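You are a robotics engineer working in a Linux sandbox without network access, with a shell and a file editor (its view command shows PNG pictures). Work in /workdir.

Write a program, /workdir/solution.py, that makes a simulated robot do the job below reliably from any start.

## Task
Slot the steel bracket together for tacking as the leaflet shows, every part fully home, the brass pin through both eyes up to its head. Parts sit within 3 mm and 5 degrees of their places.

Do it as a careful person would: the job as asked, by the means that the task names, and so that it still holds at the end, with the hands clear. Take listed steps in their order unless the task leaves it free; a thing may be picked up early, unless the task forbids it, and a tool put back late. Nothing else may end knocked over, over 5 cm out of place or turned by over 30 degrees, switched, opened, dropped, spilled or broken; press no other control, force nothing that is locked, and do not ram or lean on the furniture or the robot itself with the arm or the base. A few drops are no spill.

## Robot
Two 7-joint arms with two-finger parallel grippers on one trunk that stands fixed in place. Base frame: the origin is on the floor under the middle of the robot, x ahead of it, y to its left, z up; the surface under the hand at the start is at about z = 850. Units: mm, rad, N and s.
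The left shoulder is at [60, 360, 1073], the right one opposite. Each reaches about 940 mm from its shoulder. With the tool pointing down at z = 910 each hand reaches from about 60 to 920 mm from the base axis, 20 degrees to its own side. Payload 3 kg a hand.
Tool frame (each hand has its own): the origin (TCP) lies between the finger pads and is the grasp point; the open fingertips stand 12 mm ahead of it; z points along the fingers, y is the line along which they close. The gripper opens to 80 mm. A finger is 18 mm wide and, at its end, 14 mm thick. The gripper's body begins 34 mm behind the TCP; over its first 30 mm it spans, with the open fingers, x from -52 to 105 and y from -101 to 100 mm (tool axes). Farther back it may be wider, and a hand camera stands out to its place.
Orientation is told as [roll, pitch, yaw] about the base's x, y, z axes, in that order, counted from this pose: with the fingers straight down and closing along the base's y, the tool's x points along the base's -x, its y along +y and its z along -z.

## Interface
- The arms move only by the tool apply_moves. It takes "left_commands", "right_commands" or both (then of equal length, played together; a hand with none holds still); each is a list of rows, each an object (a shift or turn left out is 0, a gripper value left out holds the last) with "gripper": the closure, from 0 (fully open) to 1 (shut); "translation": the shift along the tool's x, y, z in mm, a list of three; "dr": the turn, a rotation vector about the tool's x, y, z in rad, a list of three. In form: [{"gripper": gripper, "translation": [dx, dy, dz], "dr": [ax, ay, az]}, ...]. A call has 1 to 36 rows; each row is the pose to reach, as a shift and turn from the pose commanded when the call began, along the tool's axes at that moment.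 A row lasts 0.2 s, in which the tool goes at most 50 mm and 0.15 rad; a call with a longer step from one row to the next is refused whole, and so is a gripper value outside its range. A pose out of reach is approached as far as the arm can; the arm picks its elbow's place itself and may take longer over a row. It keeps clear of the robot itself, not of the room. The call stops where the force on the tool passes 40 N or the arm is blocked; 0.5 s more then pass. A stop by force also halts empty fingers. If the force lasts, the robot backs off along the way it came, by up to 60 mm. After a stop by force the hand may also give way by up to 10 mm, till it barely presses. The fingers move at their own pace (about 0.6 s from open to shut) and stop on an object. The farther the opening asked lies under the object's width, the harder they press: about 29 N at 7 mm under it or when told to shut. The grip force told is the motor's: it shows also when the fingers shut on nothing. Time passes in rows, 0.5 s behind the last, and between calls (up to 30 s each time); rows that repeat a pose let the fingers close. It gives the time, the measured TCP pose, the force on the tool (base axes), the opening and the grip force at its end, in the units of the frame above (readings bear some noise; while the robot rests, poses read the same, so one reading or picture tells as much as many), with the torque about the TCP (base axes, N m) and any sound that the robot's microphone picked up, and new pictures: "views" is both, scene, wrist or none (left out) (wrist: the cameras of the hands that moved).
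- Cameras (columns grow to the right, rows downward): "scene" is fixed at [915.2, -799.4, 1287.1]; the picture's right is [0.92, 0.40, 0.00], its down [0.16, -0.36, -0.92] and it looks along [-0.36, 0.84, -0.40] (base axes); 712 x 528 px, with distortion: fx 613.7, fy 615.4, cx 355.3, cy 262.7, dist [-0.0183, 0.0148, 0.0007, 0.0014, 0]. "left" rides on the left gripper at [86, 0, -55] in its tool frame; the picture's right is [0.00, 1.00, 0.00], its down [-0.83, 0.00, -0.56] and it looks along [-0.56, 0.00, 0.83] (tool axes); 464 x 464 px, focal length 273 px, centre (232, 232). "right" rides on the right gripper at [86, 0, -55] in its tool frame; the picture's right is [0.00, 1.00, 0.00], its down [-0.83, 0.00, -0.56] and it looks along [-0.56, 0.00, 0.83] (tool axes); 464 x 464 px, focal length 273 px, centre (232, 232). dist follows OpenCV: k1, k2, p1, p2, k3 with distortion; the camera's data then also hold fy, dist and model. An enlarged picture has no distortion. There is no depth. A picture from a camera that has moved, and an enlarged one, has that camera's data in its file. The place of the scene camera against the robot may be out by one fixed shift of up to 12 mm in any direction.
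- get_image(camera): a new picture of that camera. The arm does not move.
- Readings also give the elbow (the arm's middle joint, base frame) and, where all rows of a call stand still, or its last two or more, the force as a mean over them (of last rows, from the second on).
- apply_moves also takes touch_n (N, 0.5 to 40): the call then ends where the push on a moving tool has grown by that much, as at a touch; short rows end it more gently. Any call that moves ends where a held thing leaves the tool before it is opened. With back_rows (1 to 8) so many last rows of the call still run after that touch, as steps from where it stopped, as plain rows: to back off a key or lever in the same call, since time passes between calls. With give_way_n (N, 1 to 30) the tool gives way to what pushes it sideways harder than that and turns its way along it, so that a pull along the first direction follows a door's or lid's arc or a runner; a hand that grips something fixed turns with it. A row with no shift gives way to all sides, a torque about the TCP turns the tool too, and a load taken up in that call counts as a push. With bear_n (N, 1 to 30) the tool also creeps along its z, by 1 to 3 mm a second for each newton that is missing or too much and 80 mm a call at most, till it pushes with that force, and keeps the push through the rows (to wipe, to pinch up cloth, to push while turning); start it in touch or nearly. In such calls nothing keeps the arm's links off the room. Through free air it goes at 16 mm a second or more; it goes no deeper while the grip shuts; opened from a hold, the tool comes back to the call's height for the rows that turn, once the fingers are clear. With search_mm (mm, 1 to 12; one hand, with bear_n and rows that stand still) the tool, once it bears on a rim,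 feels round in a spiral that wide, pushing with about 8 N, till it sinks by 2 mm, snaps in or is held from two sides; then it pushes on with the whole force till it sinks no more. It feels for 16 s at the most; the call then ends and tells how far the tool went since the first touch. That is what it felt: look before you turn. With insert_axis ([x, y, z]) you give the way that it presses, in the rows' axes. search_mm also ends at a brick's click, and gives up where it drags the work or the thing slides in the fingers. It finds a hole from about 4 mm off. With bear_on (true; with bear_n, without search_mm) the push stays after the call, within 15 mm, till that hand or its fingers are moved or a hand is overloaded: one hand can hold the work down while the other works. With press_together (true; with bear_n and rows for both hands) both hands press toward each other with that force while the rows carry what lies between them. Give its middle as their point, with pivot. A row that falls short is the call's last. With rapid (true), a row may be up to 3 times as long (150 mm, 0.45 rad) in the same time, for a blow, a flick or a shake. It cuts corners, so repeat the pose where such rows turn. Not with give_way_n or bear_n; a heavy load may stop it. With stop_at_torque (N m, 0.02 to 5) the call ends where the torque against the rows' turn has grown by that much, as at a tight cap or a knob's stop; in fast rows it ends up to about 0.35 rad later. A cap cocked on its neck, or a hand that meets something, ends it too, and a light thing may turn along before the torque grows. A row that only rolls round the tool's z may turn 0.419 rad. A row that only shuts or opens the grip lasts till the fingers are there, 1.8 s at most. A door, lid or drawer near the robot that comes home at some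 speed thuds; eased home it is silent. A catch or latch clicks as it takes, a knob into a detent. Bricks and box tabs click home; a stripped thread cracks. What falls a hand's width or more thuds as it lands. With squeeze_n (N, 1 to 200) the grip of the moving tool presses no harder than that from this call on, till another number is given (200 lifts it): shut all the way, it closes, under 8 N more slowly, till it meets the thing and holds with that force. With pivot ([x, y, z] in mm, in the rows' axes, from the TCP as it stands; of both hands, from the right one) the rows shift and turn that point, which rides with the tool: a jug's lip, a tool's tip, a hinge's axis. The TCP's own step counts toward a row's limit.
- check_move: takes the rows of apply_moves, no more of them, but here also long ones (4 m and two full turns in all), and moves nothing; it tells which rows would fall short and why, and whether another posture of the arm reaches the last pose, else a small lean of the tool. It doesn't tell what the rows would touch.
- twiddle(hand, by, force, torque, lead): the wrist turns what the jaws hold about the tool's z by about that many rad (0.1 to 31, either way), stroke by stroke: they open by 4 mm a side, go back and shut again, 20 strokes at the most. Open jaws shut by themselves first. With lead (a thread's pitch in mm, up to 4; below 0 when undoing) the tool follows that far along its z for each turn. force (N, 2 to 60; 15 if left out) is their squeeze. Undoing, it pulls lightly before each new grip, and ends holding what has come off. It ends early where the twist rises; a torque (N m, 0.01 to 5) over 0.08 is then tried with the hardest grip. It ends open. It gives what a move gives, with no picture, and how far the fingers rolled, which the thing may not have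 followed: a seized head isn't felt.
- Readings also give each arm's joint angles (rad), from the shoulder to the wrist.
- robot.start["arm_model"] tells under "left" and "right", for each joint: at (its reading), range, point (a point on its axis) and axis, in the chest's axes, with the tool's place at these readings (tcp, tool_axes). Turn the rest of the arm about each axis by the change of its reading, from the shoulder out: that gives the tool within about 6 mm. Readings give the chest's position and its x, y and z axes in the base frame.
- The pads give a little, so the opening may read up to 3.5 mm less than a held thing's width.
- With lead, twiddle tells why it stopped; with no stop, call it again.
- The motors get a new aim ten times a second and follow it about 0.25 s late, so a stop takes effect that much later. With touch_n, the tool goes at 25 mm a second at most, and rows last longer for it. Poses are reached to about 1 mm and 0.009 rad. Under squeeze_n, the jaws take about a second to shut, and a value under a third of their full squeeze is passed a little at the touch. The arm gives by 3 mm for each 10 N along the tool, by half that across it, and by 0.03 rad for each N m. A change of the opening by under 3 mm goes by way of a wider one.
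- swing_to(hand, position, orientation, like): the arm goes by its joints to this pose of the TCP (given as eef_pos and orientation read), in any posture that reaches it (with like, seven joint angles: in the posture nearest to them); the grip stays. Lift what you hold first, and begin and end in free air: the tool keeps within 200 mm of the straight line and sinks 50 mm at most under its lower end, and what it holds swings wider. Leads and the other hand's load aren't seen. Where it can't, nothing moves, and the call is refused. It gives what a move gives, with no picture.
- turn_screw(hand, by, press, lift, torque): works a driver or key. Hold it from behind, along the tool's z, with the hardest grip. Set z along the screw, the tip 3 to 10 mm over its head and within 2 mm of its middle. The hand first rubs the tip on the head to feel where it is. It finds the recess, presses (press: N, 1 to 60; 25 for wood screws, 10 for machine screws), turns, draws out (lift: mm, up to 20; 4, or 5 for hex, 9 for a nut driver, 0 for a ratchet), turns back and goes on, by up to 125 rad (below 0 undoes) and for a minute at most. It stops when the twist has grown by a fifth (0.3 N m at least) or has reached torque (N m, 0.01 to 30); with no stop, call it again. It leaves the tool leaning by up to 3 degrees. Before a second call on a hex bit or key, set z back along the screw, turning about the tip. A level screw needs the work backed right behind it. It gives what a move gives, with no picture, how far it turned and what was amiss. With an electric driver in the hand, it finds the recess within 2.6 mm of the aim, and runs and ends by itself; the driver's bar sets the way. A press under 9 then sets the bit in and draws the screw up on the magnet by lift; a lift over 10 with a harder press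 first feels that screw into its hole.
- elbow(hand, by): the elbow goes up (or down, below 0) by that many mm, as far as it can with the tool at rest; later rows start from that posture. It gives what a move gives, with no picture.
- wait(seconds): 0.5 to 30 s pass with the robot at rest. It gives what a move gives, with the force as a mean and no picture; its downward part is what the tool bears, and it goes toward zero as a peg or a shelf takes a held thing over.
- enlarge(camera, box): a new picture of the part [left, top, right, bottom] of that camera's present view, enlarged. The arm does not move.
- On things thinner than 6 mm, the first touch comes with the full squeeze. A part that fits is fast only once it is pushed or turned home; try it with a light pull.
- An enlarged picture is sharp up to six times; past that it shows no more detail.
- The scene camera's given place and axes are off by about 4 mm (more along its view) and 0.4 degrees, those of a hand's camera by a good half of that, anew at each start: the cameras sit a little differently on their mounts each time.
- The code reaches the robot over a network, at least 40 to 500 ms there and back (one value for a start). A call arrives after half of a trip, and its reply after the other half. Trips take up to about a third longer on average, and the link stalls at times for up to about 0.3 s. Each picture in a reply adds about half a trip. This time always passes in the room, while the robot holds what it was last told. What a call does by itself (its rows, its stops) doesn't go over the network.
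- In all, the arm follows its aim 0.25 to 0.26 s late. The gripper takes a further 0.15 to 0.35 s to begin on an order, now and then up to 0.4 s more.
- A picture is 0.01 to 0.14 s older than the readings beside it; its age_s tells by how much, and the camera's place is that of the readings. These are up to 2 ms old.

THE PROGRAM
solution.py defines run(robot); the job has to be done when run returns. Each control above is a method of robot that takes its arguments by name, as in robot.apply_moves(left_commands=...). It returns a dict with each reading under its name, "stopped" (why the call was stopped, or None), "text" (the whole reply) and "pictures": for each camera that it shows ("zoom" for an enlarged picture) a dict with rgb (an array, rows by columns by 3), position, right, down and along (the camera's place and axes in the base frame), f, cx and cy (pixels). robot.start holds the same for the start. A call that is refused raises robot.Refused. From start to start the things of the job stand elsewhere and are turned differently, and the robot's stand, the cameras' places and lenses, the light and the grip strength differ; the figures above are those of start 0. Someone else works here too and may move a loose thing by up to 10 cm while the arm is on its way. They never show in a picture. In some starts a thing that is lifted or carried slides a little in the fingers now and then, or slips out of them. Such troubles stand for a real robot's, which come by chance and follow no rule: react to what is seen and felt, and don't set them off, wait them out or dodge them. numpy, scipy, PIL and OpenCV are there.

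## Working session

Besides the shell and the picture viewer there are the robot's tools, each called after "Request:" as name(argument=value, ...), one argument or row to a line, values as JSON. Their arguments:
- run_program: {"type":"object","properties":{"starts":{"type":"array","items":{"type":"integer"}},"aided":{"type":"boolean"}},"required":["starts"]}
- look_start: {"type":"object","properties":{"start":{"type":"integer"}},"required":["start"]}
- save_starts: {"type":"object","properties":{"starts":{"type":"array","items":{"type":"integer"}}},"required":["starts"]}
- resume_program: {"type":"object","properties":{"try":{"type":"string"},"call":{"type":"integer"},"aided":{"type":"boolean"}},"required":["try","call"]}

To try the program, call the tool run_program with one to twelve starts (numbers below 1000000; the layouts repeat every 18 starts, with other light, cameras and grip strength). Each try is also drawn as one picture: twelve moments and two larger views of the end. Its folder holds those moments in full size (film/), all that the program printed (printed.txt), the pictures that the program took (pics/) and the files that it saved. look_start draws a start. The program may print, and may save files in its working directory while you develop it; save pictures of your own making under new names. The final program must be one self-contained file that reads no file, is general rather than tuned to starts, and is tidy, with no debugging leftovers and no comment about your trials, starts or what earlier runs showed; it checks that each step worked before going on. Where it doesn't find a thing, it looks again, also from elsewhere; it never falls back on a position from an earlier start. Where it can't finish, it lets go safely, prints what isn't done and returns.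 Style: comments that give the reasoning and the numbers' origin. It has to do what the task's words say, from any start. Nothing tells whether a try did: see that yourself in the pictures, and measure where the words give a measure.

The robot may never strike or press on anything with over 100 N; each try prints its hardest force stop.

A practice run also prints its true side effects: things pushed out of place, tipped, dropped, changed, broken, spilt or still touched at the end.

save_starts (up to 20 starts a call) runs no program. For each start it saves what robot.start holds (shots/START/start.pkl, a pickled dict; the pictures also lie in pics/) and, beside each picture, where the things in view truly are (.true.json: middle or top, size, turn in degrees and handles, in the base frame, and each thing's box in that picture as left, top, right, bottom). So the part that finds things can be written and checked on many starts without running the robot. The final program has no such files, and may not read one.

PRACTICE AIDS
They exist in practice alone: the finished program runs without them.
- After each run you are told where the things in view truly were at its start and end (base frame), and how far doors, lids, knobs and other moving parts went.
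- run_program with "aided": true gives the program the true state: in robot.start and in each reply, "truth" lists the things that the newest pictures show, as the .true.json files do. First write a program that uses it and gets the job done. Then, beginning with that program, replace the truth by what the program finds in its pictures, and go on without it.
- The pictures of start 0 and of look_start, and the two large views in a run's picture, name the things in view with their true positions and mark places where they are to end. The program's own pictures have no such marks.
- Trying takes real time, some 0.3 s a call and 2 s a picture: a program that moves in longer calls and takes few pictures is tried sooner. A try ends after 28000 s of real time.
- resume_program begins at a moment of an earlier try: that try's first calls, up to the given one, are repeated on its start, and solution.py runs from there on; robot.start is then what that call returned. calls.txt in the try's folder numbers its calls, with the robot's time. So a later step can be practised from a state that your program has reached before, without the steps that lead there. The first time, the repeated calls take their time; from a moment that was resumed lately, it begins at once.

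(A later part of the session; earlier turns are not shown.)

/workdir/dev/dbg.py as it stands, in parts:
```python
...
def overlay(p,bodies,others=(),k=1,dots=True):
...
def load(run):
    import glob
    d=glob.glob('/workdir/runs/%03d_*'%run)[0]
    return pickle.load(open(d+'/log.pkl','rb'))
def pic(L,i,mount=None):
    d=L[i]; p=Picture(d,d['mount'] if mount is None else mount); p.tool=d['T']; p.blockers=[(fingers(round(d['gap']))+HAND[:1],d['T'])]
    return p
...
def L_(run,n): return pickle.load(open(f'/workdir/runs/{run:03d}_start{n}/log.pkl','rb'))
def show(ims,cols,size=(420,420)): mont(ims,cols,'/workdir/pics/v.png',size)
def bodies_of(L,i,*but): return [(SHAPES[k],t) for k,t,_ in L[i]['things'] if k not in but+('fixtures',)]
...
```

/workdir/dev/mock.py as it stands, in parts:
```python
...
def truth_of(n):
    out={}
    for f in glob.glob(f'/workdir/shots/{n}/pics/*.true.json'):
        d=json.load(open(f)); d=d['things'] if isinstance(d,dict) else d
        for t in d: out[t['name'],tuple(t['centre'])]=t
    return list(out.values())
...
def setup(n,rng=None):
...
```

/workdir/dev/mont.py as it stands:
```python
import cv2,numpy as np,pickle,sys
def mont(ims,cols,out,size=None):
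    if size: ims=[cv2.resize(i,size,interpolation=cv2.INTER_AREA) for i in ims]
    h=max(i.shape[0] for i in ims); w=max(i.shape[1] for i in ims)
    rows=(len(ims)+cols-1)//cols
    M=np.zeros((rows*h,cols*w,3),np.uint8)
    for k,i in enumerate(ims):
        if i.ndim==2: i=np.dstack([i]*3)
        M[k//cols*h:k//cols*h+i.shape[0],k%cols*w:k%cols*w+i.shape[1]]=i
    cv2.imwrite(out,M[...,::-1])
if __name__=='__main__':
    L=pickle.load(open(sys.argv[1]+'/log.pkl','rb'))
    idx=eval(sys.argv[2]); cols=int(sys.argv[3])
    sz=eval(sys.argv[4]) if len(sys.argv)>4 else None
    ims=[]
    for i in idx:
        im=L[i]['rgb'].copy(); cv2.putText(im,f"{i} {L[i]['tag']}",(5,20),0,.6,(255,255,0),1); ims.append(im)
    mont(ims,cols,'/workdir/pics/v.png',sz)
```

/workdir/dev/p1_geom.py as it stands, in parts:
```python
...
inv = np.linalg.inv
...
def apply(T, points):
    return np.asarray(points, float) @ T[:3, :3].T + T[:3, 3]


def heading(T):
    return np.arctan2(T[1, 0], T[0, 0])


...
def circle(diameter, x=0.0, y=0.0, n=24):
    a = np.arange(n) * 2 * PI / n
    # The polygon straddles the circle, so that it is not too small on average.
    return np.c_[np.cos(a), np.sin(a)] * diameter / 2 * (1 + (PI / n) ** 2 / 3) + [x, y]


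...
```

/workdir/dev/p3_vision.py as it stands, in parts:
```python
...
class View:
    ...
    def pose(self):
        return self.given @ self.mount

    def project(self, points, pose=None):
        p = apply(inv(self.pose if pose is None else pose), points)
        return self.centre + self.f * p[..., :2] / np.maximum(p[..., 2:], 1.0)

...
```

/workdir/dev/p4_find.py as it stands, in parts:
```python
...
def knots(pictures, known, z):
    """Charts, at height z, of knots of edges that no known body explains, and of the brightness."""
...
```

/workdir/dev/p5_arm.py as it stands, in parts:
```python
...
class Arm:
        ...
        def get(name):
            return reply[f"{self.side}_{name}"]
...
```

Request:
run_program(
  starts=[29,31,32,33,35,20,27,34,19,46],
  aided=true,
)

```text
start 29: the program ran to its end; ended at 1254 s after 483 calls; force stops 0; side effects: none; picture: runs/017_start29/film.png
truly, at the start (base frame, mm): slotted foot plate middle [846.0, -83.0, 854.0], turned 79.0 degrees; long web middle [541.0, 32.0, 894.0], turned -45.0 degrees; toe gusset middle [630.0, -57.0, 888.0], turned -45.0 degrees; eye lug middle [693.0, 7.0, 888.0], turned -45.0 degrees; bolt boss middle [827.0, -217.0, 861.0], turned 169.0 degrees; long web middle [573.0, 64.0, 894.0], turned -45.0 degrees; toe gusset middle [662.0, -25.0, 888.0], turned -45.0 degrees; eye lug middle [725.0, 39.0, 888.0], turned -45.0 degrees; bolt boss middle [849.0, -100.0, 869.0], turned -148.0 degrees; cross rib middle [605.0, 96.0, 887.0], turned -45.0 degrees; cross rib middle [636.0, 127.0, 887.0], turned -45.0 degrees; cross rib middle [668.0, 159.0, 887.0], turned -45.0 degrees; slotted deck middle [718.0, 209.0, 876.0], turned -45.0 degrees; brass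 lining pin middle [830.0, 156.0, 872.0], turned 45.0 degrees; plate rack board middle [675.0, 103.0, 862.0], turned -45.0 degrees
truly, at the end (base frame, mm): slotted foot plate middle [534.0, -164.0, 854.0], turned -28.0 degrees; long web middle [525.0, -180.0, 883.0], turned -27.0 degrees; toe gusset middle [593.0, -195.0, 876.0], turned -27.0 degrees; eye lug middle [519.0, -156.0, 934.0], turned -118.0 degrees; bolt boss middle [445.0, -165.0, 861.0], turned 172.0 degrees; long web middle [542.0, -148.0, 883.0], turned -27.0 degrees; toe gusset middle [474.0, -133.0, 876.0], turned 153.0 degrees; eye lug middle [548.0, -171.0, 934.0], turned -118.0 degrees; bolt boss middle [623.0, -163.0, 861.0], turned 17.0 degrees; cross rib middle [495.0, -144.0, 883.0], turned -117.0 degrees; cross rib middle [534.0, -164.0, 883.0], turned -118.0 degrees; cross rib middle [573.0, -184.0, 883.0], turned -118.0 degrees; slotted deck middle [534.0, -164.0, 912.0], turned -28.0 degrees; brass lining pin middle [538.0, -166.0, 940.0], turned 63.0 degrees
truly, parts that move: clamp screw turns from -1440 (shut) to 1440 (open) degrees: -240 at the start, -240 to -240 on the way, -240 at the end; clamp pad slides from -7 (shut) to 7 (open) mm: -1.2 at the start, -1.2 to -1.2 on the way, -1.2 at the end; clamp arm slides from -20 (shut) to 60 (open) mm: 0.5 at the start, 0.5 to 0.6 on the way, 0.6 at the end
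done
tilts []
['[32] SETBACK the plate is not where it was', '[44] SETBACK the plate is not where it was', '[54] SETBACK the plate is not where it was', '[68] SETBACK the plate is not where it was', '[176] SETBACK the pin does not go home']
real 1192 cpu 220

start 31: the program ran to its end; ended at 1255 s after 463 calls; force stops 1, the hardest at 40 N; side effects: none; picture: runs/017_start31/film.png
truly, at the start (base frame, mm): slotted foot plate middle [865.0, -82.0, 854.0], turned -129.0 degrees; long web middle [502.0, -8.0, 894.0], turned -43.0 degrees; toe gusset middle [595.0, -94.0, 888.0], turned -43.0 degrees; eye lug middle [655.0, -27.0, 888.0], turned -43.0 degrees; bolt boss middle [694.0, -165.0, 861.0], turned 62.0 degrees; long web middle [533.0, 25.0, 894.0], turned -43.0 degrees; toe gusset middle [625.0, -61.0, 888.0], turned -43.0 degrees; eye lug middle [686.0, 6.0, 888.0], turned -43.0 degrees; bolt boss middle [881.0, 29.0, 869.0], turned 109.0 degrees; cross rib middle [563.0, 58.0, 887.0], turned -43.0 degrees; cross rib middle [594.0, 91.0, 887.0], turned -43.0 degrees; cross rib middle [624.0, 124.0, 887.0], turned -43.0 degrees; slotted deck middle [672.0, 175.0, 876.0], turned -43.0 degrees; brass lining pin middle [786.0, 127.0, 872.0], turned 47.0 degrees; plate rack board middle [634.0, 68.0, 862.0], turned -43.0 degrees; clamp screw middle [937.0, -336.0, 948.0], turned to -240.0 degrees (shut -1440.0, open 1440.0)
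truly, at the end (base frame, mm): slotted foot plate middle [514.0, -231.0, 854.0], turned 162.0 degrees; long web middle [508.0, -248.0, 883.0], turned -18.0 degrees; toe gusset middle [578.0, -251.0, 876.0], turned -18.0 degrees; eye lug middle [498.0, -225.0, 934.0], turned -108.0 degrees; bolt boss middle [600.0, -215.0, 861.0], turned 88.0 degrees; long web middle [519.0, -213.0, 883.0], turned -18.0 degrees; toe gusset middle [450.0, -210.0, 876.0], turned 162.0 degrees; eye lug middle [528.0, -235.0, 934.0], turned -108.0 degrees; bolt boss middle [426.0, -247.0, 861.0], turned 115.0 degrees; cross rib middle [472.0, -217.0, 883.0], turned -108.0 degrees; cross rib middle [514.0, -231.0, 883.0], turned -108.0 degrees; cross rib middle [556.0, -244.0, 883.0], turned -108.0 degrees; slotted deck middle [513.0, -230.0, 912.0], turned -18.0 degrees; brass lining pin middle [519.0, -232.0, 940.0], turned -109.0 degrees
truly, parts that move: clamp screw turns from -1440 (shut) to 1440 (open) degrees: -240 at the start, -240 to -240 on the way, -240 at the end; clamp pad slides from -7 (shut) to 7 (open) mm: -1.2 at the start, -1.2 to -1.2 on the way, -1.2 at the end; clamp arm slides from -20 (shut) to 60 (open) mm: 0.5 at the start, 0.5 to 0.6 on the way, 0.6 at the end
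done
tilts []
['[25] SETBACK the boss is not where it was', '[33] DROPPED boss [440.4 -39.0 885.9] None', '[33] SETBACK the boss is not where it was', '[53] SETBACK the plate is not where it was', '[162] SETBACK the pin does not go home']
real 1261 cpu 200

start 32: the program ran to its end; ended at 1491 s after 555 calls; force stops 0; side effects: none; picture: runs/017_start32/film.png
truly, at the start (base frame, mm): slotted foot plate middle [739.0, -78.0, 854.0], turned -141.0 degrees; long web middle [433.0, 9.0, 894.0], turned -45.0 degrees; toe gusset middle [522.0, -79.0, 888.0], turned -45.0 degrees; eye lug middle [585.0, -15.0, 888.0], turned -45.0 degrees; bolt boss middle [719.0, -245.0, 861.0], turned 81.0 degrees; long web middle [465.0, 41.0, 894.0], turned -45.0 degrees; toe gusset middle [554.0, -47.0, 888.0], turned -45.0 degrees; eye lug middle [617.0, 17.0, 888.0], turned -45.0 degrees; bolt boss middle [698.0, -172.0, 869.0], turned -78.0 degrees; cross rib middle [496.0, 73.0, 887.0], turned -45.0 degrees; cross rib middle [528.0, 105.0, 887.0], turned -45.0 degrees; cross rib middle [560.0, 137.0, 887.0], turned -45.0 degrees; slotted deck middle [609.0, 187.0, 876.0], turned -45.0 degrees; brass lining pin middle [721.0, 134.0, 872.0], turned 45.0 degrees; plate rack board middle [567.0, 81.0, 862.0], turned -45.0 degrees; bracket leaflet middle [905.0, 156.0, 983.0], turned -45.0 degrees
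truly, at the end (base frame, mm): slotted foot plate middle [495.0, -240.0, 854.0], turned -166.0 degrees; long web middle [490.0, -222.0, 883.0], turned 14.0 degrees; toe gusset middle [560.0, -223.0, 876.0], turned 14.0 degrees; eye lug middle [510.0, -236.0, 934.0], turned -76.0 degrees; bolt boss middle [429.0, -299.0, 861.0], turned 78.0 degrees; long web middle [499.0, -257.0, 883.0], turned 14.0 degrees; toe gusset middle [429.0, -256.0, 876.0], turned -166.0 degrees; eye lug middle [479.0, -244.0, 934.0], turned -76.0 degrees; bolt boss middle [560.0, -180.0, 861.0], turned -62.0 degrees; cross rib middle [537.0, -229.0, 883.0], turned -76.0 degrees; cross rib middle [494.0, -240.0, 883.0], turned -76.0 degrees; cross rib middle [452.0, -250.0, 883.0], turned -76.0 degrees; slotted deck middle [494.0, -240.0, 912.0], turned 14.0 degrees; brass lining pin middle [500.0, -238.0, 940.0], turned -76.0 degrees
truly, parts that move: clamp screw turns from -1440 (shut) to 1440 (open) degrees: -240 at the start, -240 to -240 on the way, -240 at the end; clamp pad slides from -7 (shut) to 7 (open) mm: -1.2 at the start, -1.2 to -1.2 on the way, -1.2 at the end; clamp arm slides from -20 (shut) to 60 (open) mm: 0.5 at the start, 0.5 to 0.5 on the way, 0.5 at the end
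done
tilts []
['[31] survey: a boss is not to be seen', '[59] survey: a boss is not to be seen', '[140] DROPPED boss [450.5 -129.7 960.4] stopped in row 7 (left hand): the held thing left the tool; the commanded pose is now the measured one', '[140] SETBACK the boss is not where it was', '[162] SETBACK the boss is not where it was']
real 1419 cpu 255

start 33: the program ran to its end; ended at 580 s after 206 calls; force stops 0; side effects: none; picture: runs/017_start33/film.png
truly, at the start (base frame, mm): slotted foot plate middle [817.0, -142.0, 854.0], turned -36.0 degrees; long web middle [400.0, -39.0, 894.0], turned -45.0 degrees; toe gusset middle [489.0, -128.0, 888.0], turned -45.0 degrees; eye lug middle [552.0, -64.0, 888.0], turned -45.0 degrees; bolt boss middle [585.0, -221.0, 861.0], turned -132.0 degrees; long web middle [431.0, -7.0, 894.0], turned -45.0 degrees; toe gusset middle [520.0, -96.0, 888.0], turned -45.0 degrees; eye lug middle [583.0, -32.0, 888.0], turned -45.0 degrees; bolt boss middle [759.0, 11.0, 861.0], turned -80.0 degrees; cross rib middle [463.0, 25.0, 887.0], turned -45.0 degrees; cross rib middle [495.0, 57.0, 887.0], turned -45.0 degrees; cross rib middle [527.0, 88.0, 887.0], turned -45.0 degrees; slotted deck middle [576.0, 138.0, 876.0], turned -45.0 degrees; brass lining pin middle [688.0, 85.0, 872.0], turned 45.0 degrees; plate rack board middle [534.0, 32.0, 862.0], turned -45.0 degrees; clamp screw middle [831.0, -371.0, 948.0], turned to -240.0 degrees (shut -1440.0, open 1440.0)
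truly, at the end (base frame, mm): slotted foot plate middle [690.0, -211.0, 854.0], turned -35.0 degrees; long web middle [701.0, -196.0, 883.0], turned -35.0 degrees; toe gusset middle [489.0, -128.0, 888.0], turned -45.0 degrees; eye lug middle [552.0, -64.0, 888.0], turned -45.0 degrees; bolt boss middle [490.0, -231.0, 861.0], turned -134.0 degrees; long web middle [680.0, -225.0, 883.0], turned -35.0 degrees; toe gusset middle [520.0, -96.0, 888.0], turned -45.0 degrees; eye lug middle [583.0, -32.0, 888.0], turned -45.0 degrees; bolt boss middle [759.0, 11.0, 861.0], turned -80.0 degrees; cross rib middle [690.0, -211.0, 883.0], turned -125.0 degrees; cross rib middle [654.0, -185.0, 883.0], turned -125.0 degrees; cross rib middle [527.0, 88.0, 887.0], turned -45.0 degrees; slotted deck middle [576.0, 138.0, 876.0], turned -45.0 degrees; brass lining pin middle [688.0, 85.0, 872.0], turned 45.0 degrees; clamp screw middle [831.0, -371.0, 948.0], turned to -240.0 degrees (shut -1440.0, open 1440.0); table clamp middle [928.0, -274.0, 911.0], turned -135.0 degrees
truly, parts that move: clamp screw turns from -1440 (shut) to 1440 (open) degrees: -240 at the start, -240 to -240 on the way, -240 at the end; teaching monitor turns from -8 (shut) to 3 (open) degrees: 0 at the start, 0 to 0 on the way, 0 at the end; clamp pad slides from -7 (shut) to 7 (open) mm: -1.2 at the start, -1.2 to -1.2 on the way, -1.2 at the end; clamp arm slides from -20 (shut) to 60 (open) mm: 0.5 at the start, 0.5 to 0.6 on the way, 0.6 at the end
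FAILED 4 Trouble('no hand can bring a rib to its seat')
tilts [('clamp', 6)]
['[8] survey: the rack is not where it was', '[12] survey: the rack is not where it was', '[57] SETBACK no hand can bring a rib to its seat', '[61] SETBACK no hand can bring a rib to its seat', '[65] SETBACK no hand can bring a rib to its seat', '[69] SETBACK no hand can bring a rib to its seat', '[73] SETBACK no hand can bring a rib to its seat', '[77] SETBACK no hand can bring a rib to its seat', '[81] SETBACK no hand can bring a rib to its seat']
real 726 cpu 190

start 35: the program ran to its end; ended at 60 s after 23 calls; force stops 7, the hardest at 40 N; side effects: monitor is still touched; picture: runs/017_start35/film.png
truly, at the start (base frame, mm): slotted foot plate middle [814.0, 102.0, 854.0], turned 64.0 degrees; long web middle [504.0, -108.0, 894.0], turned 0.0 degrees; toe gusset middle [630.0, -108.0, 888.0], turned 0.0 degrees; eye lug middle [629.0, -18.0, 888.0], turned 0.0 degrees; bolt boss middle [718.0, 226.0, 861.0], turned -88.0 degrees; long web middle [504.0, -63.0, 894.0], turned 0.0 degrees; toe gusset middle [630.0, -63.0, 888.0], turned 0.0 degrees; eye lug middle [629.0, 27.0, 888.0], turned 0.0 degrees; bolt boss middle [686.0, -77.0, 861.0], turned 51.0 degrees; cross rib middle [504.0, -18.0, 887.0], turned 0.0 degrees; cross rib middle [504.0, 27.0, 887.0], turned 0.0 degrees; cross rib middle [504.0, 72.0, 887.0], turned 0.0 degrees; slotted deck middle [504.0, 142.0, 876.0], turned 0.0 degrees; brass lining pin middle [621.0, 184.0, 872.0], turned 90.0 degrees; plate rack board middle [549.0, 37.0, 862.0], turned 0.0 degrees; bracket leaflet middle [730.0, 350.0, 983.0], turned 0.0 degrees
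truly, at the end (base frame, mm): slotted foot plate middle [814.0, 102.0, 854.0], turned 64.0 degrees; long web middle [504.0, -108.0, 894.0], turned 0.0 degrees; toe gusset middle [630.0, -108.0, 888.0], turned 0.0 degrees; eye lug middle [629.0, -18.0, 888.0], turned 0.0 degrees; bolt boss middle [718.0, 226.0, 861.0], turned -88.0 degrees; long web middle [504.0, -63.0, 894.0], turned 0.0 degrees; toe gusset middle [630.0, -63.0, 888.0], turned 0.0 degrees; eye lug middle [629.0, 27.0, 888.0], turned 0.0 degrees; bolt boss middle [686.0, -77.0, 861.0], turned 51.0 degrees; cross rib middle [504.0, -18.0, 887.0], turned 0.0 degrees; cross rib middle [504.0, 27.0, 887.0], turned 0.0 degrees; cross rib middle [504.0, 72.0, 887.0], turned 0.0 degrees; slotted deck middle [504.0, 142.0, 876.0], turned 0.0 degrees; brass lining pin middle [621.0, 184.0, 872.0], turned 90.0 degrees; teaching monitor middle [315.0, 627.0, 1219.0], turned to 0.1 degrees (shut -8.0, open 3.0); screen lift column middle [347.0, 713.0, 932.0], slid to -0.2 (shut -50.0, open 150.0)
truly, parts that move: teaching monitor turns from -8 (shut) to 3 (open) degrees: 0 at the start, 0 to 0.1 on the way, 0.1 at the end; screen lift column slides from -50 (shut) to 150 (open) mm: -0 at the start, -0.2 to -0 on the way, -0.2 at the end
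FAILED 0 Trouble('the left arm did not get there (stopped in row 14 (left hand): the force on the tool passed its limit at 40 N (the readings are from after the stop); the commanded pose is now the measured one)')
tilts []
['[0] SETBACK the left arm did not get there (stopped in row 14 (left hand): the force on the tool passed its limit at 40 N (the readings are from after the stop); the commanded pose is now the measured one)', '[1] SETBACK the left arm did not get there (stopped in row 14 (left hand): the force on the tool passed its limit at 40 N (the readings are from after the stop); the commanded pose is now the measured one)', '[2] SETBACK the left arm did not get there (stopped in row 14 (left hand): the force on the tool passed its limit at 40 N (the readings are from after the stop); the commanded pose is now the measured one)', '[3] SETBACK the left arm did not get there (stopped in row 14 (left hand): the force on the tool passed its limit at 40 N (the readings are from after the stop); the commanded pose is now the measured one)', '[4] SETBACK the left arm did not get there (stopped in row 14 (left hand): the force on the tool passed its limit at 40 N (the readings are from after the stop); the commanded pose is now the measured one)', '[5] SETBACK the left arm did not get there (stopped in row 14 (left hand): the force on the tool passed its limit at 40 N (the readings are from after the stop); the commanded pose is now the measured one)', '[6] SETBACK the left arm did not get there (stopped in row 14 (left hand): the force on the tool passed its limit at 40 N (the readings are from after the stop); the commanded pose is now the measured one)']
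real 36 cpu 2

start 20: the program ran to its end; ended at 815 s after 289 calls; force stops 0; side effects: none; picture: runs/017_start20/film.png
truly, at the start (base frame, mm): slotted foot plate middle [727.0, -231.0, 854.0], turned 89.0 degrees; long web middle [505.0, -4.0, 894.0], turned -45.0 degrees; toe gusset middle [594.0, -93.0, 888.0], turned -45.0 degrees; eye lug middle [657.0, -29.0, 888.0], turned -45.0 degrees; bolt boss middle [687.0, -106.0, 861.0], turned 23.0 degrees; long web middle [537.0, 28.0, 894.0], turned -45.0 degrees; toe gusset middle [626.0, -61.0, 888.0], turned -45.0 degrees; eye lug middle [689.0, 3.0, 888.0], turned -45.0 degrees; bolt boss middle [732.0, -182.0, 869.0], turned -35.0 degrees; cross rib middle [569.0, 60.0, 887.0], turned -45.0 degrees; cross rib middle [601.0, 92.0, 887.0], turned -45.0 degrees; cross rib middle [633.0, 123.0, 887.0], turned -45.0 degrees; slotted deck middle [682.0, 173.0, 876.0], turned -45.0 degrees; brass lining pin middle [794.0, 120.0, 872.0], turned 45.0 degrees; plate rack board middle [640.0, 67.0, 862.0], turned -45.0 degrees
truly, at the end (base frame, mm): slotted foot plate middle [464.0, -195.0, 854.0], turned 116.0 degrees; long web middle [480.0, -187.0, 883.0], turned -64.0 degrees; toe gusset middle [493.0, -255.0, 876.0], turned -63.0 degrees; eye lug middle [657.0, -29.0, 888.0], turned -45.0 degrees; bolt boss middle [754.0, -59.0, 861.0], turned -148.0 degrees; long web middle [447.0, -203.0, 883.0], turned -64.0 degrees; toe gusset middle [434.0, -135.0, 876.0], turned 117.0 degrees; eye lug middle [689.0, 3.0, 888.0], turned -45.0 degrees; bolt boss middle [391.0, -144.0, 861.0], turned -37.0 degrees; cross rib middle [464.0, -195.0, 883.0], turned 26.0 degrees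; cross rib middle [444.0, -156.0, 883.0], turned 26.0 degrees; cross rib middle [483.0, -234.0, 883.0], turned 26.0 degrees; slotted deck middle [682.0, 173.0, 876.0], turned -45.0 degrees; brass lining pin middle [794.0, 120.0, 872.0], turned -132.0 degrees; clamp screw middle [937.0, -336.0, 948.0], turned to -240.0 degrees (shut -1440.0, open 1440.0); clamp pad middle [934.0, -339.0, 904.0], slid to -1.2 (shut -7.0, open 7.0)
truly, parts that move: clamp screw turns from -1440 (shut) to 1440 (open) degrees: -240 at the start, -240 to -240 on the way, -240 at the end; clamp pad slides from -7 (shut) to 7 (open) mm: -1.2 at the start, -1.2 to -1.2 on the way, -1.2 at the end
FAILED 8 Trouble('there is no way to move a boss aside')
tilts []
['[15] DROPPED boss [687.6 -105.9 970.4] None', '[15] SETBACK the boss is not where it was', '[28] SETBACK the plate is not where it was', '[99] SETBACK there is no way to move a boss aside', '[103] SETBACK there is no way to move a boss aside', '[107] SETBACK there is no way to move a boss aside', '[111] SETBACK there is no way to move a boss aside', '[115] SETBACK there is no way to move a boss aside']
real 1033 cpu 345

start 27: the program ran to its end; ended at 925 s after 360 calls; force stops 0; side effects: none; picture: runs/017_start27/film.png
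truly, at the start (base frame, mm): slotted foot plate middle [800.0, -143.0, 854.0], turned -9.0 degrees; long web middle [449.0, -46.0, 894.0], turned -44.0 degrees; toe gusset middle [540.0, -133.0, 888.0], turned -44.0 degrees; eye lug middle [602.0, -68.0, 888.0], turned -44.0 degrees; bolt boss middle [744.0, -233.0, 862.0], turned -7.0 degrees; long web middle [481.0, -13.0, 894.0], turned -44.0 degrees; toe gusset middle [571.0, -101.0, 888.0], turned -44.0 degrees; eye lug middle [633.0, -36.0, 888.0], turned -44.0 degrees; bolt boss middle [816.0, -89.0, 869.0], turned 86.0 degrees; cross rib middle [512.0, 19.0, 887.0], turned -44.0 degrees; cross rib middle [543.0, 51.0, 887.0], turned -44.0 degrees; cross rib middle [575.0, 84.0, 887.0], turned -44.0 degrees; slotted deck middle [623.0, 134.0, 876.0], turned -44.0 degrees; brass lining pin middle [736.0, 83.0, 872.0], turned 46.0 degrees; plate rack board middle [583.0, 27.0, 862.0], turned -44.0 degrees; clamp screw middle [902.0, -371.0, 948.0], turned to -240.0 degrees (shut -1440.0, open 1440.0)
truly, at the end (base frame, mm): slotted foot plate middle [625.0, -256.0, 854.0], turned 25.0 degrees; long web middle [633.0, -273.0, 883.0], turned 25.0 degrees; toe gusset middle [564.0, -284.0, 876.0], turned -155.0 degrees; eye lug middle [640.0, -249.0, 934.0], turned -65.0 degrees; bolt boss middle [678.0, -186.0, 861.0], turned -6.0 degrees; long web middle [618.0, -240.0, 883.0], turned 25.0 degrees; toe gusset middle [686.0, -228.0, 876.0], turned 25.0 degrees; eye lug middle [611.0, -263.0, 934.0], turned -65.0 degrees; bolt boss middle [573.0, -327.0, 861.0], turned 125.0 degrees; cross rib middle [585.0, -275.0, 883.0], turned -65.0 degrees; cross rib middle [625.0, -256.0, 883.0], turned -65.0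 degrees; cross rib middle [665.0, -238.0, 883.0], turned -65.0 degrees; slotted deck middle [625.0, -256.0, 912.0], turned 25.0 degrees; brass lining pin middle [620.0, -259.0, 940.0], turned 115.0 degrees
truly, parts that move: clamp screw turns from -1440 (shut) to 1440 (open) degrees: -240 at the start, -240 to -240 on the way, -240 at the end; clamp pad slides from -7 (shut) to 7 (open) mm: -1.2 at the start, -1.2 to -1.2 on the way, -1.2 at the end; clamp arm slides from -20 (shut) to 60 (open) mm: 0.5 at the start, 0.5 to 0.6 on the way, 0.6 at the end
done
tilts []
['[22] SETBACK the plate is not where it was']
real 997 cpu 141

start 34: the program ran to its end; ended at 675 s after 300 calls; force stops 0; side effects: none; picture: runs/017_start34/film.png
truly, at the start (base frame, mm): slotted foot plate middle [721.0, -232.0, 854.0], turned -94.0 degrees; long web middle [435.0, -74.0, 894.0], turned -45.0 degrees; toe gusset middle [524.0, -163.0, 888.0], turned -45.0 degrees; eye lug middle [587.0, -99.0, 888.0], turned -45.0 degrees; bolt boss middle [370.0, -88.0, 862.0], turned -45.0 degrees; long web middle [467.0, -42.0, 894.0], turned -45.0 degrees; toe gusset middle [556.0, -131.0, 888.0], turned -45.0 degrees; eye lug middle [619.0, -67.0, 888.0], turned -45.0 degrees; bolt boss middle [698.0, -176.0, 869.0], turned 111.0 degrees; cross rib middle [499.0, -11.0, 887.0], turned -45.0 degrees; cross rib middle [530.0, 21.0, 887.0], turned -45.0 degrees; cross rib middle [562.0, 53.0, 887.0], turned -45.0 degrees; slotted deck middle [612.0, 103.0, 876.0], turned -45.0 degrees; brass lining pin middle [724.0, 50.0, 872.0], turned 45.0 degrees; plate rack board middle [569.0, -3.0, 862.0], turned -45.0 degrees; bracket leaflet middle [905.0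, 85.0, 983.0], turned -45.0 degrees
truly, at the end (base frame, mm): slotted foot plate middle [718.0, -237.0, 854.0], turned -92.0 degrees; long web middle [700.0, -237.0, 883.0], turned -92.0 degrees; toe gusset middle [716.0, -305.0, 876.0], turned -92.0 degrees; eye lug middle [719.0, -222.0, 934.0], turned -2.0 degrees; bolt boss middle [758.0, -317.0, 861.0], turned 27.0 degrees; long web middle [736.0, -238.0, 883.0], turned -92.0 degrees; toe gusset middle [721.0, -170.0, 876.0], turned 88.0 degrees; eye lug middle [718.0, -254.0, 934.0], turned -2.0 degrees; bolt boss middle [679.0, -158.0, 861.0], turned 105.0 degrees; cross rib middle [718.0, -238.0, 883.0], turned -2.0 degrees; cross rib middle [720.0, -194.0, 883.0], turned -2.0 degrees; cross rib middle [717.0, -282.0, 883.0], turned -2.0 degrees; slotted deck middle [718.0, -238.0, 912.0], turned -92.0 degrees; brass lining pin middle [718.0, -243.0, 940.0], turned 177.0 degrees; teaching monitor middle [807.0, 575.0, 1219.0], turned to 0.0 degrees (shut -8.0, open 3.0)
truly, parts that move: teaching monitor turns from -8 (shut) to 3 (open) degrees: 0 at the start, 0 to 0 on the way, 0 at the end; clamp screw turns from -1440 (shut) to 1440 (open) degrees: -240 at the start, -240 to -240 on the way, -240 at the end; clamp pad slides from -7 (shut) to 7 (open) mm: -1.2 at the start, -1.2 to -1.2 on the way, -1.2 at the end; clamp arm slides from -20 (shut) to 60 (open) mm: 0.5 at the start, 0.5 to 0.5 on the way, 0.5 at the end
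done
tilts []
[]
real 829 cpu 129

start 19: the program ran to its end; ended at 1017 s after 371 calls; force stops 0; side effects: none; picture: runs/017_start19/film.png
truly, at the start (base frame, mm): slotted foot plate middle [752.0, -189.0, 854.0], turned -141.0 degrees; long web middle [470.0, -39.0, 894.0], turned -45.0 degrees; toe gusset middle [559.0, -128.0, 888.0], turned -45.0 degrees; eye lug middle [622.0, -64.0, 888.0], turned -45.0 degrees; bolt boss middle [696.0, -93.0, 861.0], turned 76.0 degrees; long web middle [502.0, -7.0, 894.0], turned -45.0 degrees; toe gusset middle [591.0, -96.0, 888.0], turned -45.0 degrees; eye lug middle [654.0, -32.0, 888.0], turned -45.0 degrees; bolt boss middle [793.0, -64.0, 861.0], turned 19.0 degrees; cross rib middle [534.0, 25.0, 887.0], turned -45.0 degrees; cross rib middle [566.0, 57.0, 887.0], turned -45.0 degrees; cross rib middle [598.0, 88.0, 887.0], turned -45.0 degrees; slotted deck middle [647.0, 138.0, 876.0], turned -45.0 degrees; brass lining pin middle [759.0, 85.0, 872.0], turned 45.0 degrees; plate rack board middle [605.0, 32.0, 862.0], turned -45.0 degrees; clamp screw middle [902.0, -371.0, 948.0], turned to -240.0 degrees (shut -1440.0, open 1440.0)
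truly, at the end (base frame, mm): slotted foot plate middle [424.0, -231.0, 854.0], turned 146.0 degrees; long web middle [414.0, -246.0, 883.0], turned -34.0 degrees; toe gusset middle [480.0, -269.0, 876.0], turned -33.0 degrees; eye lug middle [437.0, -240.0, 934.0], turned -124.0 degrees; bolt boss middle [512.0, -240.0, 861.0], turned 88.0 degrees; long web middle [434.0, -216.0, 883.0], turned -34.0 degrees; toe gusset middle [368.0, -194.0, 876.0], turned 147.0 degrees; eye lug middle [410.0, -222.0, 934.0], turned -124.0 degrees; bolt boss middle [336.0, -224.0, 861.0], turned -61.0 degrees; cross rib middle [387.0, -207.0, 883.0], turned -124.0 degrees; cross rib middle [461.0, -256.0, 883.0], turned -124.0 degrees; cross rib middle [424.0, -231.0, 883.0], turned -124.0 degrees; slotted deck middle [424.0, -231.0, 912.0], turned -34.0 degrees; brass lining pin middle [429.0, -234.0, 940.0], turned -124.0 degrees
truly, parts that move: clamp screw turns from -1440 (shut) to 1440 (open) degrees: -240 at the start, -240 to -240 on the way, -240 at the end; clamp pad slides from -7 (shut) to 7 (open) mm: -1.2 at the start, -1.2 to -1.2 on the way, -1.2 at the end; clamp arm slides from -20 (shut) to 60 (open) mm: 0.5 at the start, 0.5 to 0.5 on the way, 0.5 at the end
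done
tilts []
['[80] SETBACK the boss is not where it was']
real 1110 cpu 157

start 46: the program ran to its end; ended at 670 s after 291 calls; force stops 0; side effects: none; picture: runs/017_start46/film.png
truly, at the start (base frame, mm): slotted foot plate middle [804.0, -104.0, 854.0], turned 138.0 degrees; long web middle [422.0, -81.0, 894.0], turned -43.0 degrees; toe gusset middle [515.0, -166.0, 888.0], turned -43.0 degrees; eye lug middle [575.0, -100.0, 888.0], turned -43.0 degrees; bolt boss middle [775.0, -35.0, 869.0], turned 157.0 degrees; long web middle [453.0, -48.0, 894.0], turned -43.0 degrees; toe gusset middle [545.0, -133.0, 888.0], turned -43.0 degrees; eye lug middle [606.0, -67.0, 888.0], turned -43.0 degrees; bolt boss middle [658.0, 175.0, 861.0], turned -148.0 degrees; cross rib middle [483.0, -15.0, 887.0], turned -43.0 degrees; cross rib middle [514.0, 18.0, 887.0], turned -43.0 degrees; cross rib middle [545.0, 51.0, 887.0], turned -43.0 degrees; slotted deck middle [592.0, 103.0, 876.0], turned -43.0 degrees; brass lining pin middle [706.0, 54.0, 872.0], turned 47.0 degrees; plate rack board middle [554.0, -5.0, 862.0], turned -43.0 degrees; bracket leaflet middle [905.0, 85.0, 983.0], turned -45.0 degrees
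truly, at the end (base frame, mm): slotted foot plate middle [705.0, -218.0, 854.0], turned 138.0 degrees; long web middle [692.0, -232.0, 883.0], turned -42.0 degrees; toe gusset middle [655.0, -173.0, 876.0], turned 138.0 degrees; eye lug middle [693.0, -208.0, 934.0], turned -132.0 degrees; bolt boss middle [791.0, -240.0, 861.0], turned 159.0 degrees; long web middle [717.0, -205.0, 883.0], turned -42.0 degrees; toe gusset middle [754.0, -263.0, 876.0], turned -42.0 degrees; eye lug middle [716.0, -229.0, 934.0], turned -132.0 degrees; bolt boss middle [619.0, -197.0, 861.0], turned -175.0 degrees; cross rib middle [672.0, -189.0, 883.0], turned -132.0 degrees; cross rib middle [737.0, -248.0, 883.0], turned -132.0 degrees; cross rib middle [704.0, -219.0, 883.0], turned -132.0 degrees; slotted deck middle [704.0, -219.0, 912.0], turned -42.0 degrees; brass lining pin middle [709.0, -222.0, 940.0], turned -132.0 degrees; teaching monitor middle [807.0, 575.0, 1219.0], turned to 0.0 degrees (shut -8.0, open 3.0)
truly, parts that move: teaching monitor turns from -8 (shut) to 3 (open) degrees: 0 at the start, 0 to 0 on the way, 0 at the end; clamp screw turns from -1440 (shut) to 1440 (open) degrees: -240 at the start, -240 to -240 on the way, -240 at the end; clamp pad slides from -7 (shut) to 7 (open) mm: -1.2 at the start, -1.2 to -1.2 on the way, -1.2 at the end; clamp arm slides from -20 (shut) to 60 (open) mm: 0.5 at the start, 0.5 to 0.5 on the way, 0.5 at the end
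done
tilts []
[]
real 767 cpu 95
```

View /workdir/runs/017_start35/film.png

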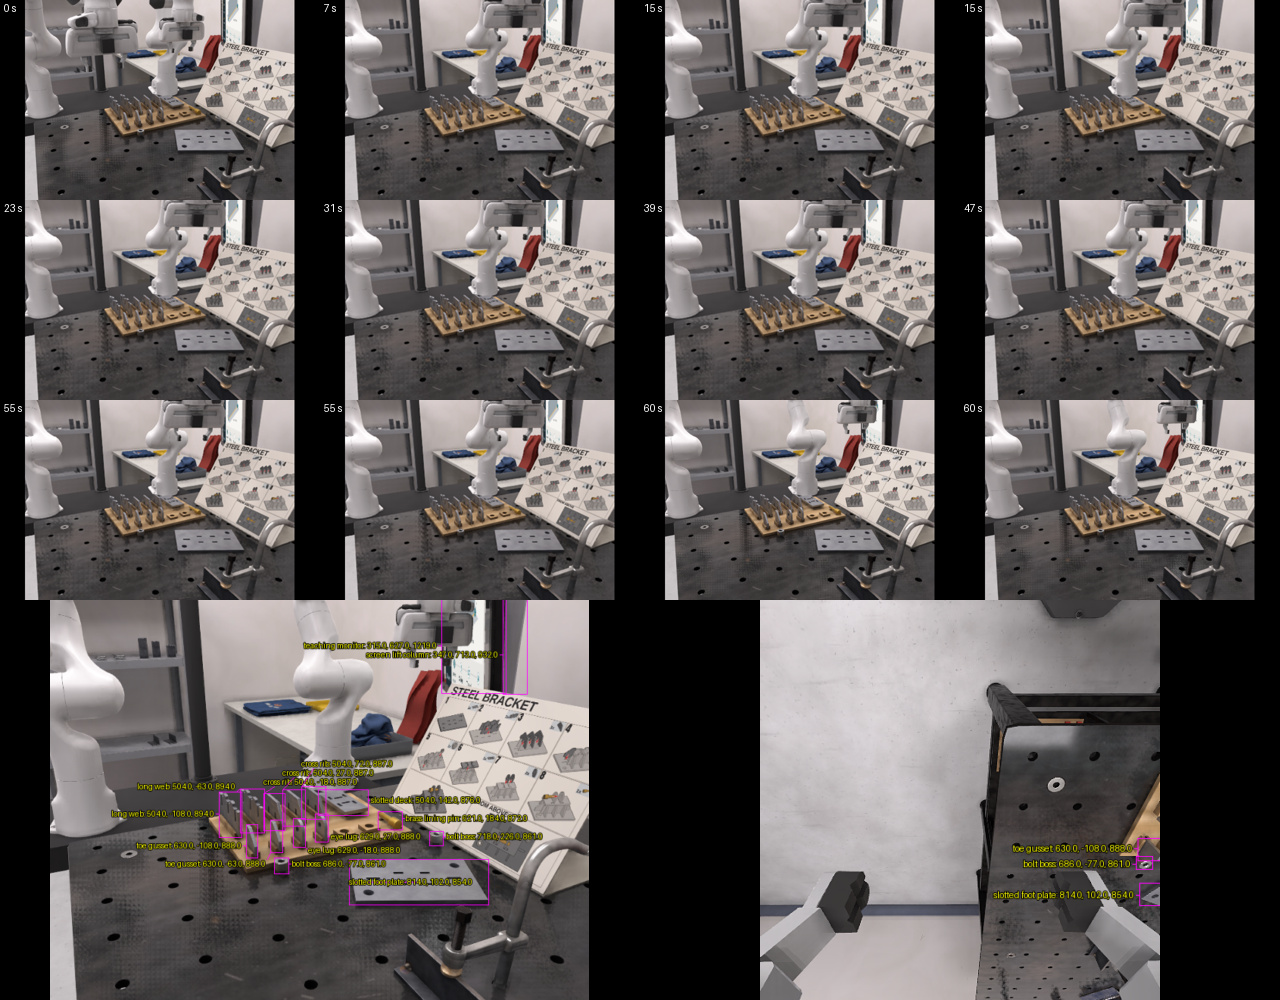

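```bash
cd /workdir/dev; cat > c6.py <<'E'
from mock import *
import collections
seen=collections.defaultdict(dict)
def add(n,tr,T):
    for t in tr:
        if not any(k in t['name'] for k in('web','rib','gusset','lug','boss','deck','pin','foot','rack')):
            seen[t['name']][n]=(apply(inv(T),t['centre']).round(),t['size'],round(t.get('yaw',0)-np.degrees(heading(T))))
for n in range(18):
    j=setup(n); add(n,truth_of(n),j.rack.T)
    print(n,j.arms[0].pose[:3,3].round(),j.arms[1].pose[:3,3].round(),end=' | ' if n%2==0 else '\n')
for d in glob.glob('/workdir/runs/01[67]*'):
    n=int(d.split('start')[1])%18; T=setup(n).rack.T
    for l in pickle.load(open(d+'/log.pkl','rb')): add(n,l['truth'] or [],T)
for k,v in seen.items():
    P=np.array([x[0] for x in v.values()]); print(k,len(v),P.min(0),P.max(0),list(v.values())[0][1],set(x[2] for x in v.values()))
E
python3 c6.py
```

```text
Traceback (most recent call last):
  File "/workdir/dev/c6.py", line 9, in <module>
    j=setup(n); add(n,truth_of(n),j.rack.T)
                ~~~^^^^^^^^^^^^^^^^^^^^^^^^
  File "/workdir/dev/c6.py", line 7, in add
    seen[t['name']][n]=(apply(inv(T),t['centre']).round(),t['size'],round(t.get('yaw',0)-np.degrees(heading(T))))
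                                                          ~^^^^^^^^
KeyError: 'size'
```

```bash
cd /workdir/dev; sed -i "s/t\['size'\],round/t.get('size'),round/" c6.py; python3 c6.py
```

```text
0 [ 625. -293. 1095.] [ 623.  245. 1177.] | 1 [ 499. -228. 1176.] [ 522.  111. 1133.]
2 [ 476. -244. 1143.] [ 577.  231. 1161.] | 3 [ 453. -406. 1193.] [ 408.   33. 1094.]
4 [ 583. -322. 1158.] [ 564.  269. 1182.] | 5 [ 609. -257. 1087.] [ 598.  223. 1137.]
6 [ 505. -208. 1132.] [ 503.  236. 1167.] | 7 [ 519. -156. 1175.] [ 510.  268. 1137.]
8 [ 541. -381. 1086.] [ 406.   56. 1106.] | 9 [ 532. -220. 1167.] [ 577.  182. 1094.]
10 [ 565. -369. 1131.] [ 504.  159. 1161.] | 11 [ 547. -156. 1110.] [ 470.  216. 1130.]
12 [ 507. -417. 1106.] [ 569.  119. 1174.] | 13 [ 622. -274. 1092.] [ 494.  166. 1169.]
14 [ 495. -228. 1133.] [ 643.  239. 1176.] | 15 [ 473. -226. 1122.] [ 477.  215. 1188.]
16 [ 429. -286. 1101.] [ 593.  208. 1142.] | 17 [ 635. -161. 1093.] [ 524.  223. 1106.]
clamp screw 15 [474. -89.  86.] [507. -64.  86.] None {43, 44, 45, 46, 47}
clamp pad 12 [474. -93.  42.] [508. -70.  42.] None {43, 44, 45, 47}
teaching monitor 3 [-240.  577.  357.] [-209.  597.  357.] None {43, 45}
table clamp 10 [474.  48.  49.] [509.  72.  49.] [125.0, 17.0, 235.0] {-88, -92, -91, -90}
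clamp arm 10 [474. -41.  52.] [508. -18.  52.] None {43, 44, 45, 47}
tacked steel tee 6 [505. -95.  13.] [517. -74.  13.] [40.0, 165.0, 50.0] {-88, -92, -90}
```

```bash
cd /workdir/runs; grep -E "stray|examined|SETBACK|park|DROP|survey" 017_start20/notes.txt | cut -c1-150 | head -16; echo; grep -E "stray|examined|SETBACK|park|DROP|survey|TRUE" 017_start31/notes.txt | cut -c1-150 | head -24; echo;  grep -E "stray|examined|SETBACK|park|DROP|survey" 017_start32/notes.txt | cut -c1-150 | head -60
```

```text
[10] stray [690.0 -106.0] 2 boss [687.3 -105.2 858.1] [-0.006 0.008 1.0] 0.75
[12] stray [360.0 -144.0] 2 boss [357.5 -139.5 860.5] [-0.9 0.4 -0.000] 0.32
[14] stray [738.0 -180.0] 2 boss [732.0 -181.0 865.7] [-0.001 0.006 1.0] 0.65
[14] park right 0.16 [720.0 -70.0 850.0] 0.01
[15] DROPPED boss [687.6 -105.9 970.4] None
[15] SETBACK the boss is not where it was
[21] examined boss [683.2 -117.3 852.1] [-0.026 -0.065 1.0] 0.19
[23] stray [754.0 -60.0] 2 boss [754.5 -57.8 863.5] [0.031 -0.008 -1.0] 0.65
[23] park right 0.11 [600.0 -410.0 850.0] 0.01
[28] SETBACK the plate is not where it was
[34] stray [598.0 -410.0] 2 boss [598.1 -409.9 857.7] [-0.005 0.006 1.0] 0.81
[36] stray [754.0 -60.0] 2 boss [754.5 -57.9 863.7] [0.011 -0.005 -1.0] 0.65
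[36] park right 0.14 [750.0 -150.0 850.0] 0.01
[99] SETBACK there is no way to move a boss aside
[103] SETBACK there is no way to move a boss aside
[107] SETBACK there is no way to move a boss aside

[10] stray [694.0 -164.0] 2 boss [693.3 -165.3 858.0] [0.002 -0.004 1.0] 0.69
[12] stray [968.0 -338.0] 2 boss [972.3 -332.9 860.8] [-0.7 -0.7 -0.049] 0.38
[14] stray [360.0 -146.0] 2 boss [355.3 -143.4 861.6] [-0.7 0.7 0.005] 0.25
[16] stray [890.0 32.0] 2 boss [879.7 27.9 866.3] [-0.014 -0.003 1.0] 0.58
[16] park right 0.06 [610.0 -410.0 850.0] 0.00
[19] park left 18.23 [450.0 -60.0 850.0] 0.80
[25] SETBACK the boss is not where it was
[31] examined boss [880.2 28.1 865.9] [-0.023 0.009 1.0] 0.60
[31] park left 18.08 [440.0 -40.0 850.0] 0.81
[33] DROPPED boss [440.4 -39.0 885.9] None
[33] SETBACK the boss is not where it was
[39] examined boss [843.4 -166.8 846.4] [0.1 -0.007 1.0] 0.25
[41] stray [434.0 -34.0] 2 boss [438.2 -33.4 858.4] [-0.011 -0.003 1.0] 0.74
[53] SETBACK the plate is not where it was
[59] stray [438.0 -34.0] 2 boss [438.4 -33.5 858.1] [-0.015 0.001 1.0] 0.75
[61] stray [968.0 -338.0] 2 boss [972.3 -333.2 860.6] [-0.7 -0.7 -0.048] 0.38
[63] stray [612.0 -408.0] 2 boss [610.9 -410.5 857.9] [-0.002 0.009 1.0] 0.71
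[111]    TRUE in tool frame [2.0 0.4 0.082] tilt 0
[112]    TRUE in tool frame [2.0 0.4 -0.026] tilt 0
[120]    TRUE in tool frame [-0.8 -0.5 -2.5] tilt 5
[121]    TRUE in tool frame [-0.8 -0.5 -2.4] tilt 5
[133]    TRUE in tool frame [-1.6 0.1 0.4] tilt 0
[134]    TRUE in tool frame [-1.5 0.073 0.5] tilt 0
[154]    TRUE in tool frame [-0.1 -0.065 3.2] tilt 90

[10] stray [720.0 -246.0] 2 boss [718.4 -245.9 857.7] [-0.007 0.007 1.0] 0.75
[12] stray [354.0 -6.0] 2 boss [353.3 -1.1 862.9] [-0.7 0.7 -0.006] 0.24
[14] stray [564.0 -350.0] 2 boss [569.0 -356.5 863.8] [-1.0 0.037 -0.027] 0.26
[16] stray [542.0 -350.0] 2 boss [548.7 -355.0 864.3] [0.019 0.009 -1.0] 0.23
[18] stray [494.0 -144.0] 2 boss [498.6 -139.5 862.7] [-0.9 -0.4 -0.027] 0.22
[20] stray [886.0 -338.0] 2 boss [883.4 -353.4 863.0] [0.7 0.7 -0.042] 0.38
[22] stray [422.0 120.0] 2 boss [421.3 123.0 864.0] [0.7 -0.7 -0.027] 0.35
[24] stray [804.0 -292.0] 2 boss [803.7 -302.0 863.6] [0.9 0.4 0.001] 0.35
[26] stray [698.0 -484.0] 2 boss [700.4 -498.2 862.4] [-0.7 0.7 0.018] 0.29
[28] stray [632.0 -278.0] 2 boss [639.1 -278.2 862.7] [-0.7 -0.7 0.021] 0.23
[30] stray [698.0 -214.0] 2 boss [704.3 -215.0 861.4] [0.7 0.7 -0.022] 0.24
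[31] stray [966.0 -218.0] 1 boss [966.7 -208.1 863.8] [0.7 -0.7 -0.003] 0.30
[31] survey: a boss is not to be seen
[37] stray [298.0 -154.0] 2 boss [287.8 -139.6 859.9] [0.9 -0.4 -0.001] 0.27
[39] stray [562.0 -352.0] 2 boss [570.7 -358.0 861.5] [-1.0 0.006 -0.004] 0.25
[41] stray [534.0 -366.0] 2 boss [542.6 -363.0 864.4] [0.7 -0.7 0.012] 0.22
[43] stray [252.0 -60.0] 2 boss [246.1 -67.0 861.4] [-0.4 -0.9 -0.037] 0.19
[45] stray [632.0 -284.0] 2 boss [640.5 -289.1 861.1] [-0.9 -0.4 0.029] 0.23
[47] stray [476.0 -350.0] 2 boss [466.3 -358.3 856.2] [-0.003 -0.005 1.0] 0.17
[49] stray [358.0 -12.0] 2 boss [352.1 -0.7 855.5] [-0.006 -0.030 1.0] 0.25
[51] stray [700.0 -218.0] 2 boss [704.7 -215.1 861.9] [0.7 0.7 0.009] 0.25
[53] stray [422.0 -220.0] 2 boss [421.5 -220.2 860.4] [-0.4 0.9 0.012] 0.21
[55] stray [494.0 -146.0] 2 boss [505.8 -147.6 861.6] [0.024 -0.058 -1.0] 0.23
[57] stray [278.0 -8.0] 2 boss [269.1 -9.7 861.1] [-0.7 0.7 -0.000] 0.23
[59] stray [880.0 -340.0] 2 boss [877.5 -347.5 860.7] [0.7 0.7 -0.024] 0.30
[59] survey: a boss is not to be seen
[65] stray [428.0 -66.0] 2 boss [421.8 -67.0 864.0] [0.7 -0.7 -0.018] 0.24
[67] stray [300.0 -138.0] 2 boss [292.8 -138.1 862.6] [-1.0 0.008 -0.013] 0.27
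[69] stray [812.0 -280.0] 2 boss [815.8 -276.3 863.3] [0.046 -1.0 -0.005] 0.35
[71] stray [698.0 -180.0] 2 boss [697.0 -172.4 865.4] [-0.003 0.001 1.0] 0.69
[71] park right 0.06 [450.0 -130.0 850.0] 0.00
[74] park right 0.15 [520.0 -360.0 850.0] 0.01
[140] DROPPED boss [450.5 -129.7 960.4] stopped in row 7 (left hand): the held thing left the tool; the commanded pose is now the measured one
[140] SETBACK the boss is not where it was
[146] examined boss [444.2 -122.9 856.7] [0.074 -0.023 1.0] 0.21
[148] stray [482.0 -136.0] 2 boss [466.5 -133.3 862.3] [1.0 -0.3 0.001] 0.61
[155] park lying right 5.14 [420.0 -120.0 850.0] 21
[158] park right 22.56 [390.0 -110.0 850.0] 0.44
[162] SETBACK the boss is not where it was
[168] examined boss [406.4 -107.4 846.5] [-0.019 -0.098 1.0] 0.18
[170] stray [354.0 -8.0] 2 boss [363.0 -13.7 860.5] [-0.7 -0.7 -0.021] 0.27
[172] stray [558.0 -352.0] 2 boss [570.1 -345.9 861.1] [-1.0 -0.036 -0.023] 0.27
[174] stray [382.0 -26.0] 2 boss [372.4 -32.7 862.0] [0.8 0.7 0.005] 0.66
[174] park lying left 7.06 [360.0 -70.0 850.0] 21
[177] park left 24.88 [320.0 -50.0 850.0] 0.70
```

```bash
cd /workdir/dev; cat > c7.py <<'E'
from dbg import *
L=L_(17,32); ims=[]
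m=L[9]['mount']
ps=[pic(L,i,m if L[i]['cam']=='right' else np.eye(4)) for i in range(4)]
known=bodies_of(L,9)
knot,bright=knots(ps,known,870)
b=np.array([698,-172,875.])
for p in ps:
    im=overlay(p,known[2:3],k=3); uv=p.project(b)*3
    ims.append(cv2.getRectSubPix(im,(300,300),tuple(np.clip(uv,0,1390))))
s=knot*bright; 
v=cv2.applyColorMap(np.uint8(np.clip(s/s.max()*255,0,255)),cv2.COLORMAP_JET)[...,::-1].copy()
cv2.circle(v,(int((b[0]-200)/2),int((b[1]+620)/2)),12,(255,255,255),1)
ims.append(v); ims.append(ps[3].rgb)
show(ims,3,(400,400))
E
python3 c7.py
```

```text
(no output)
```

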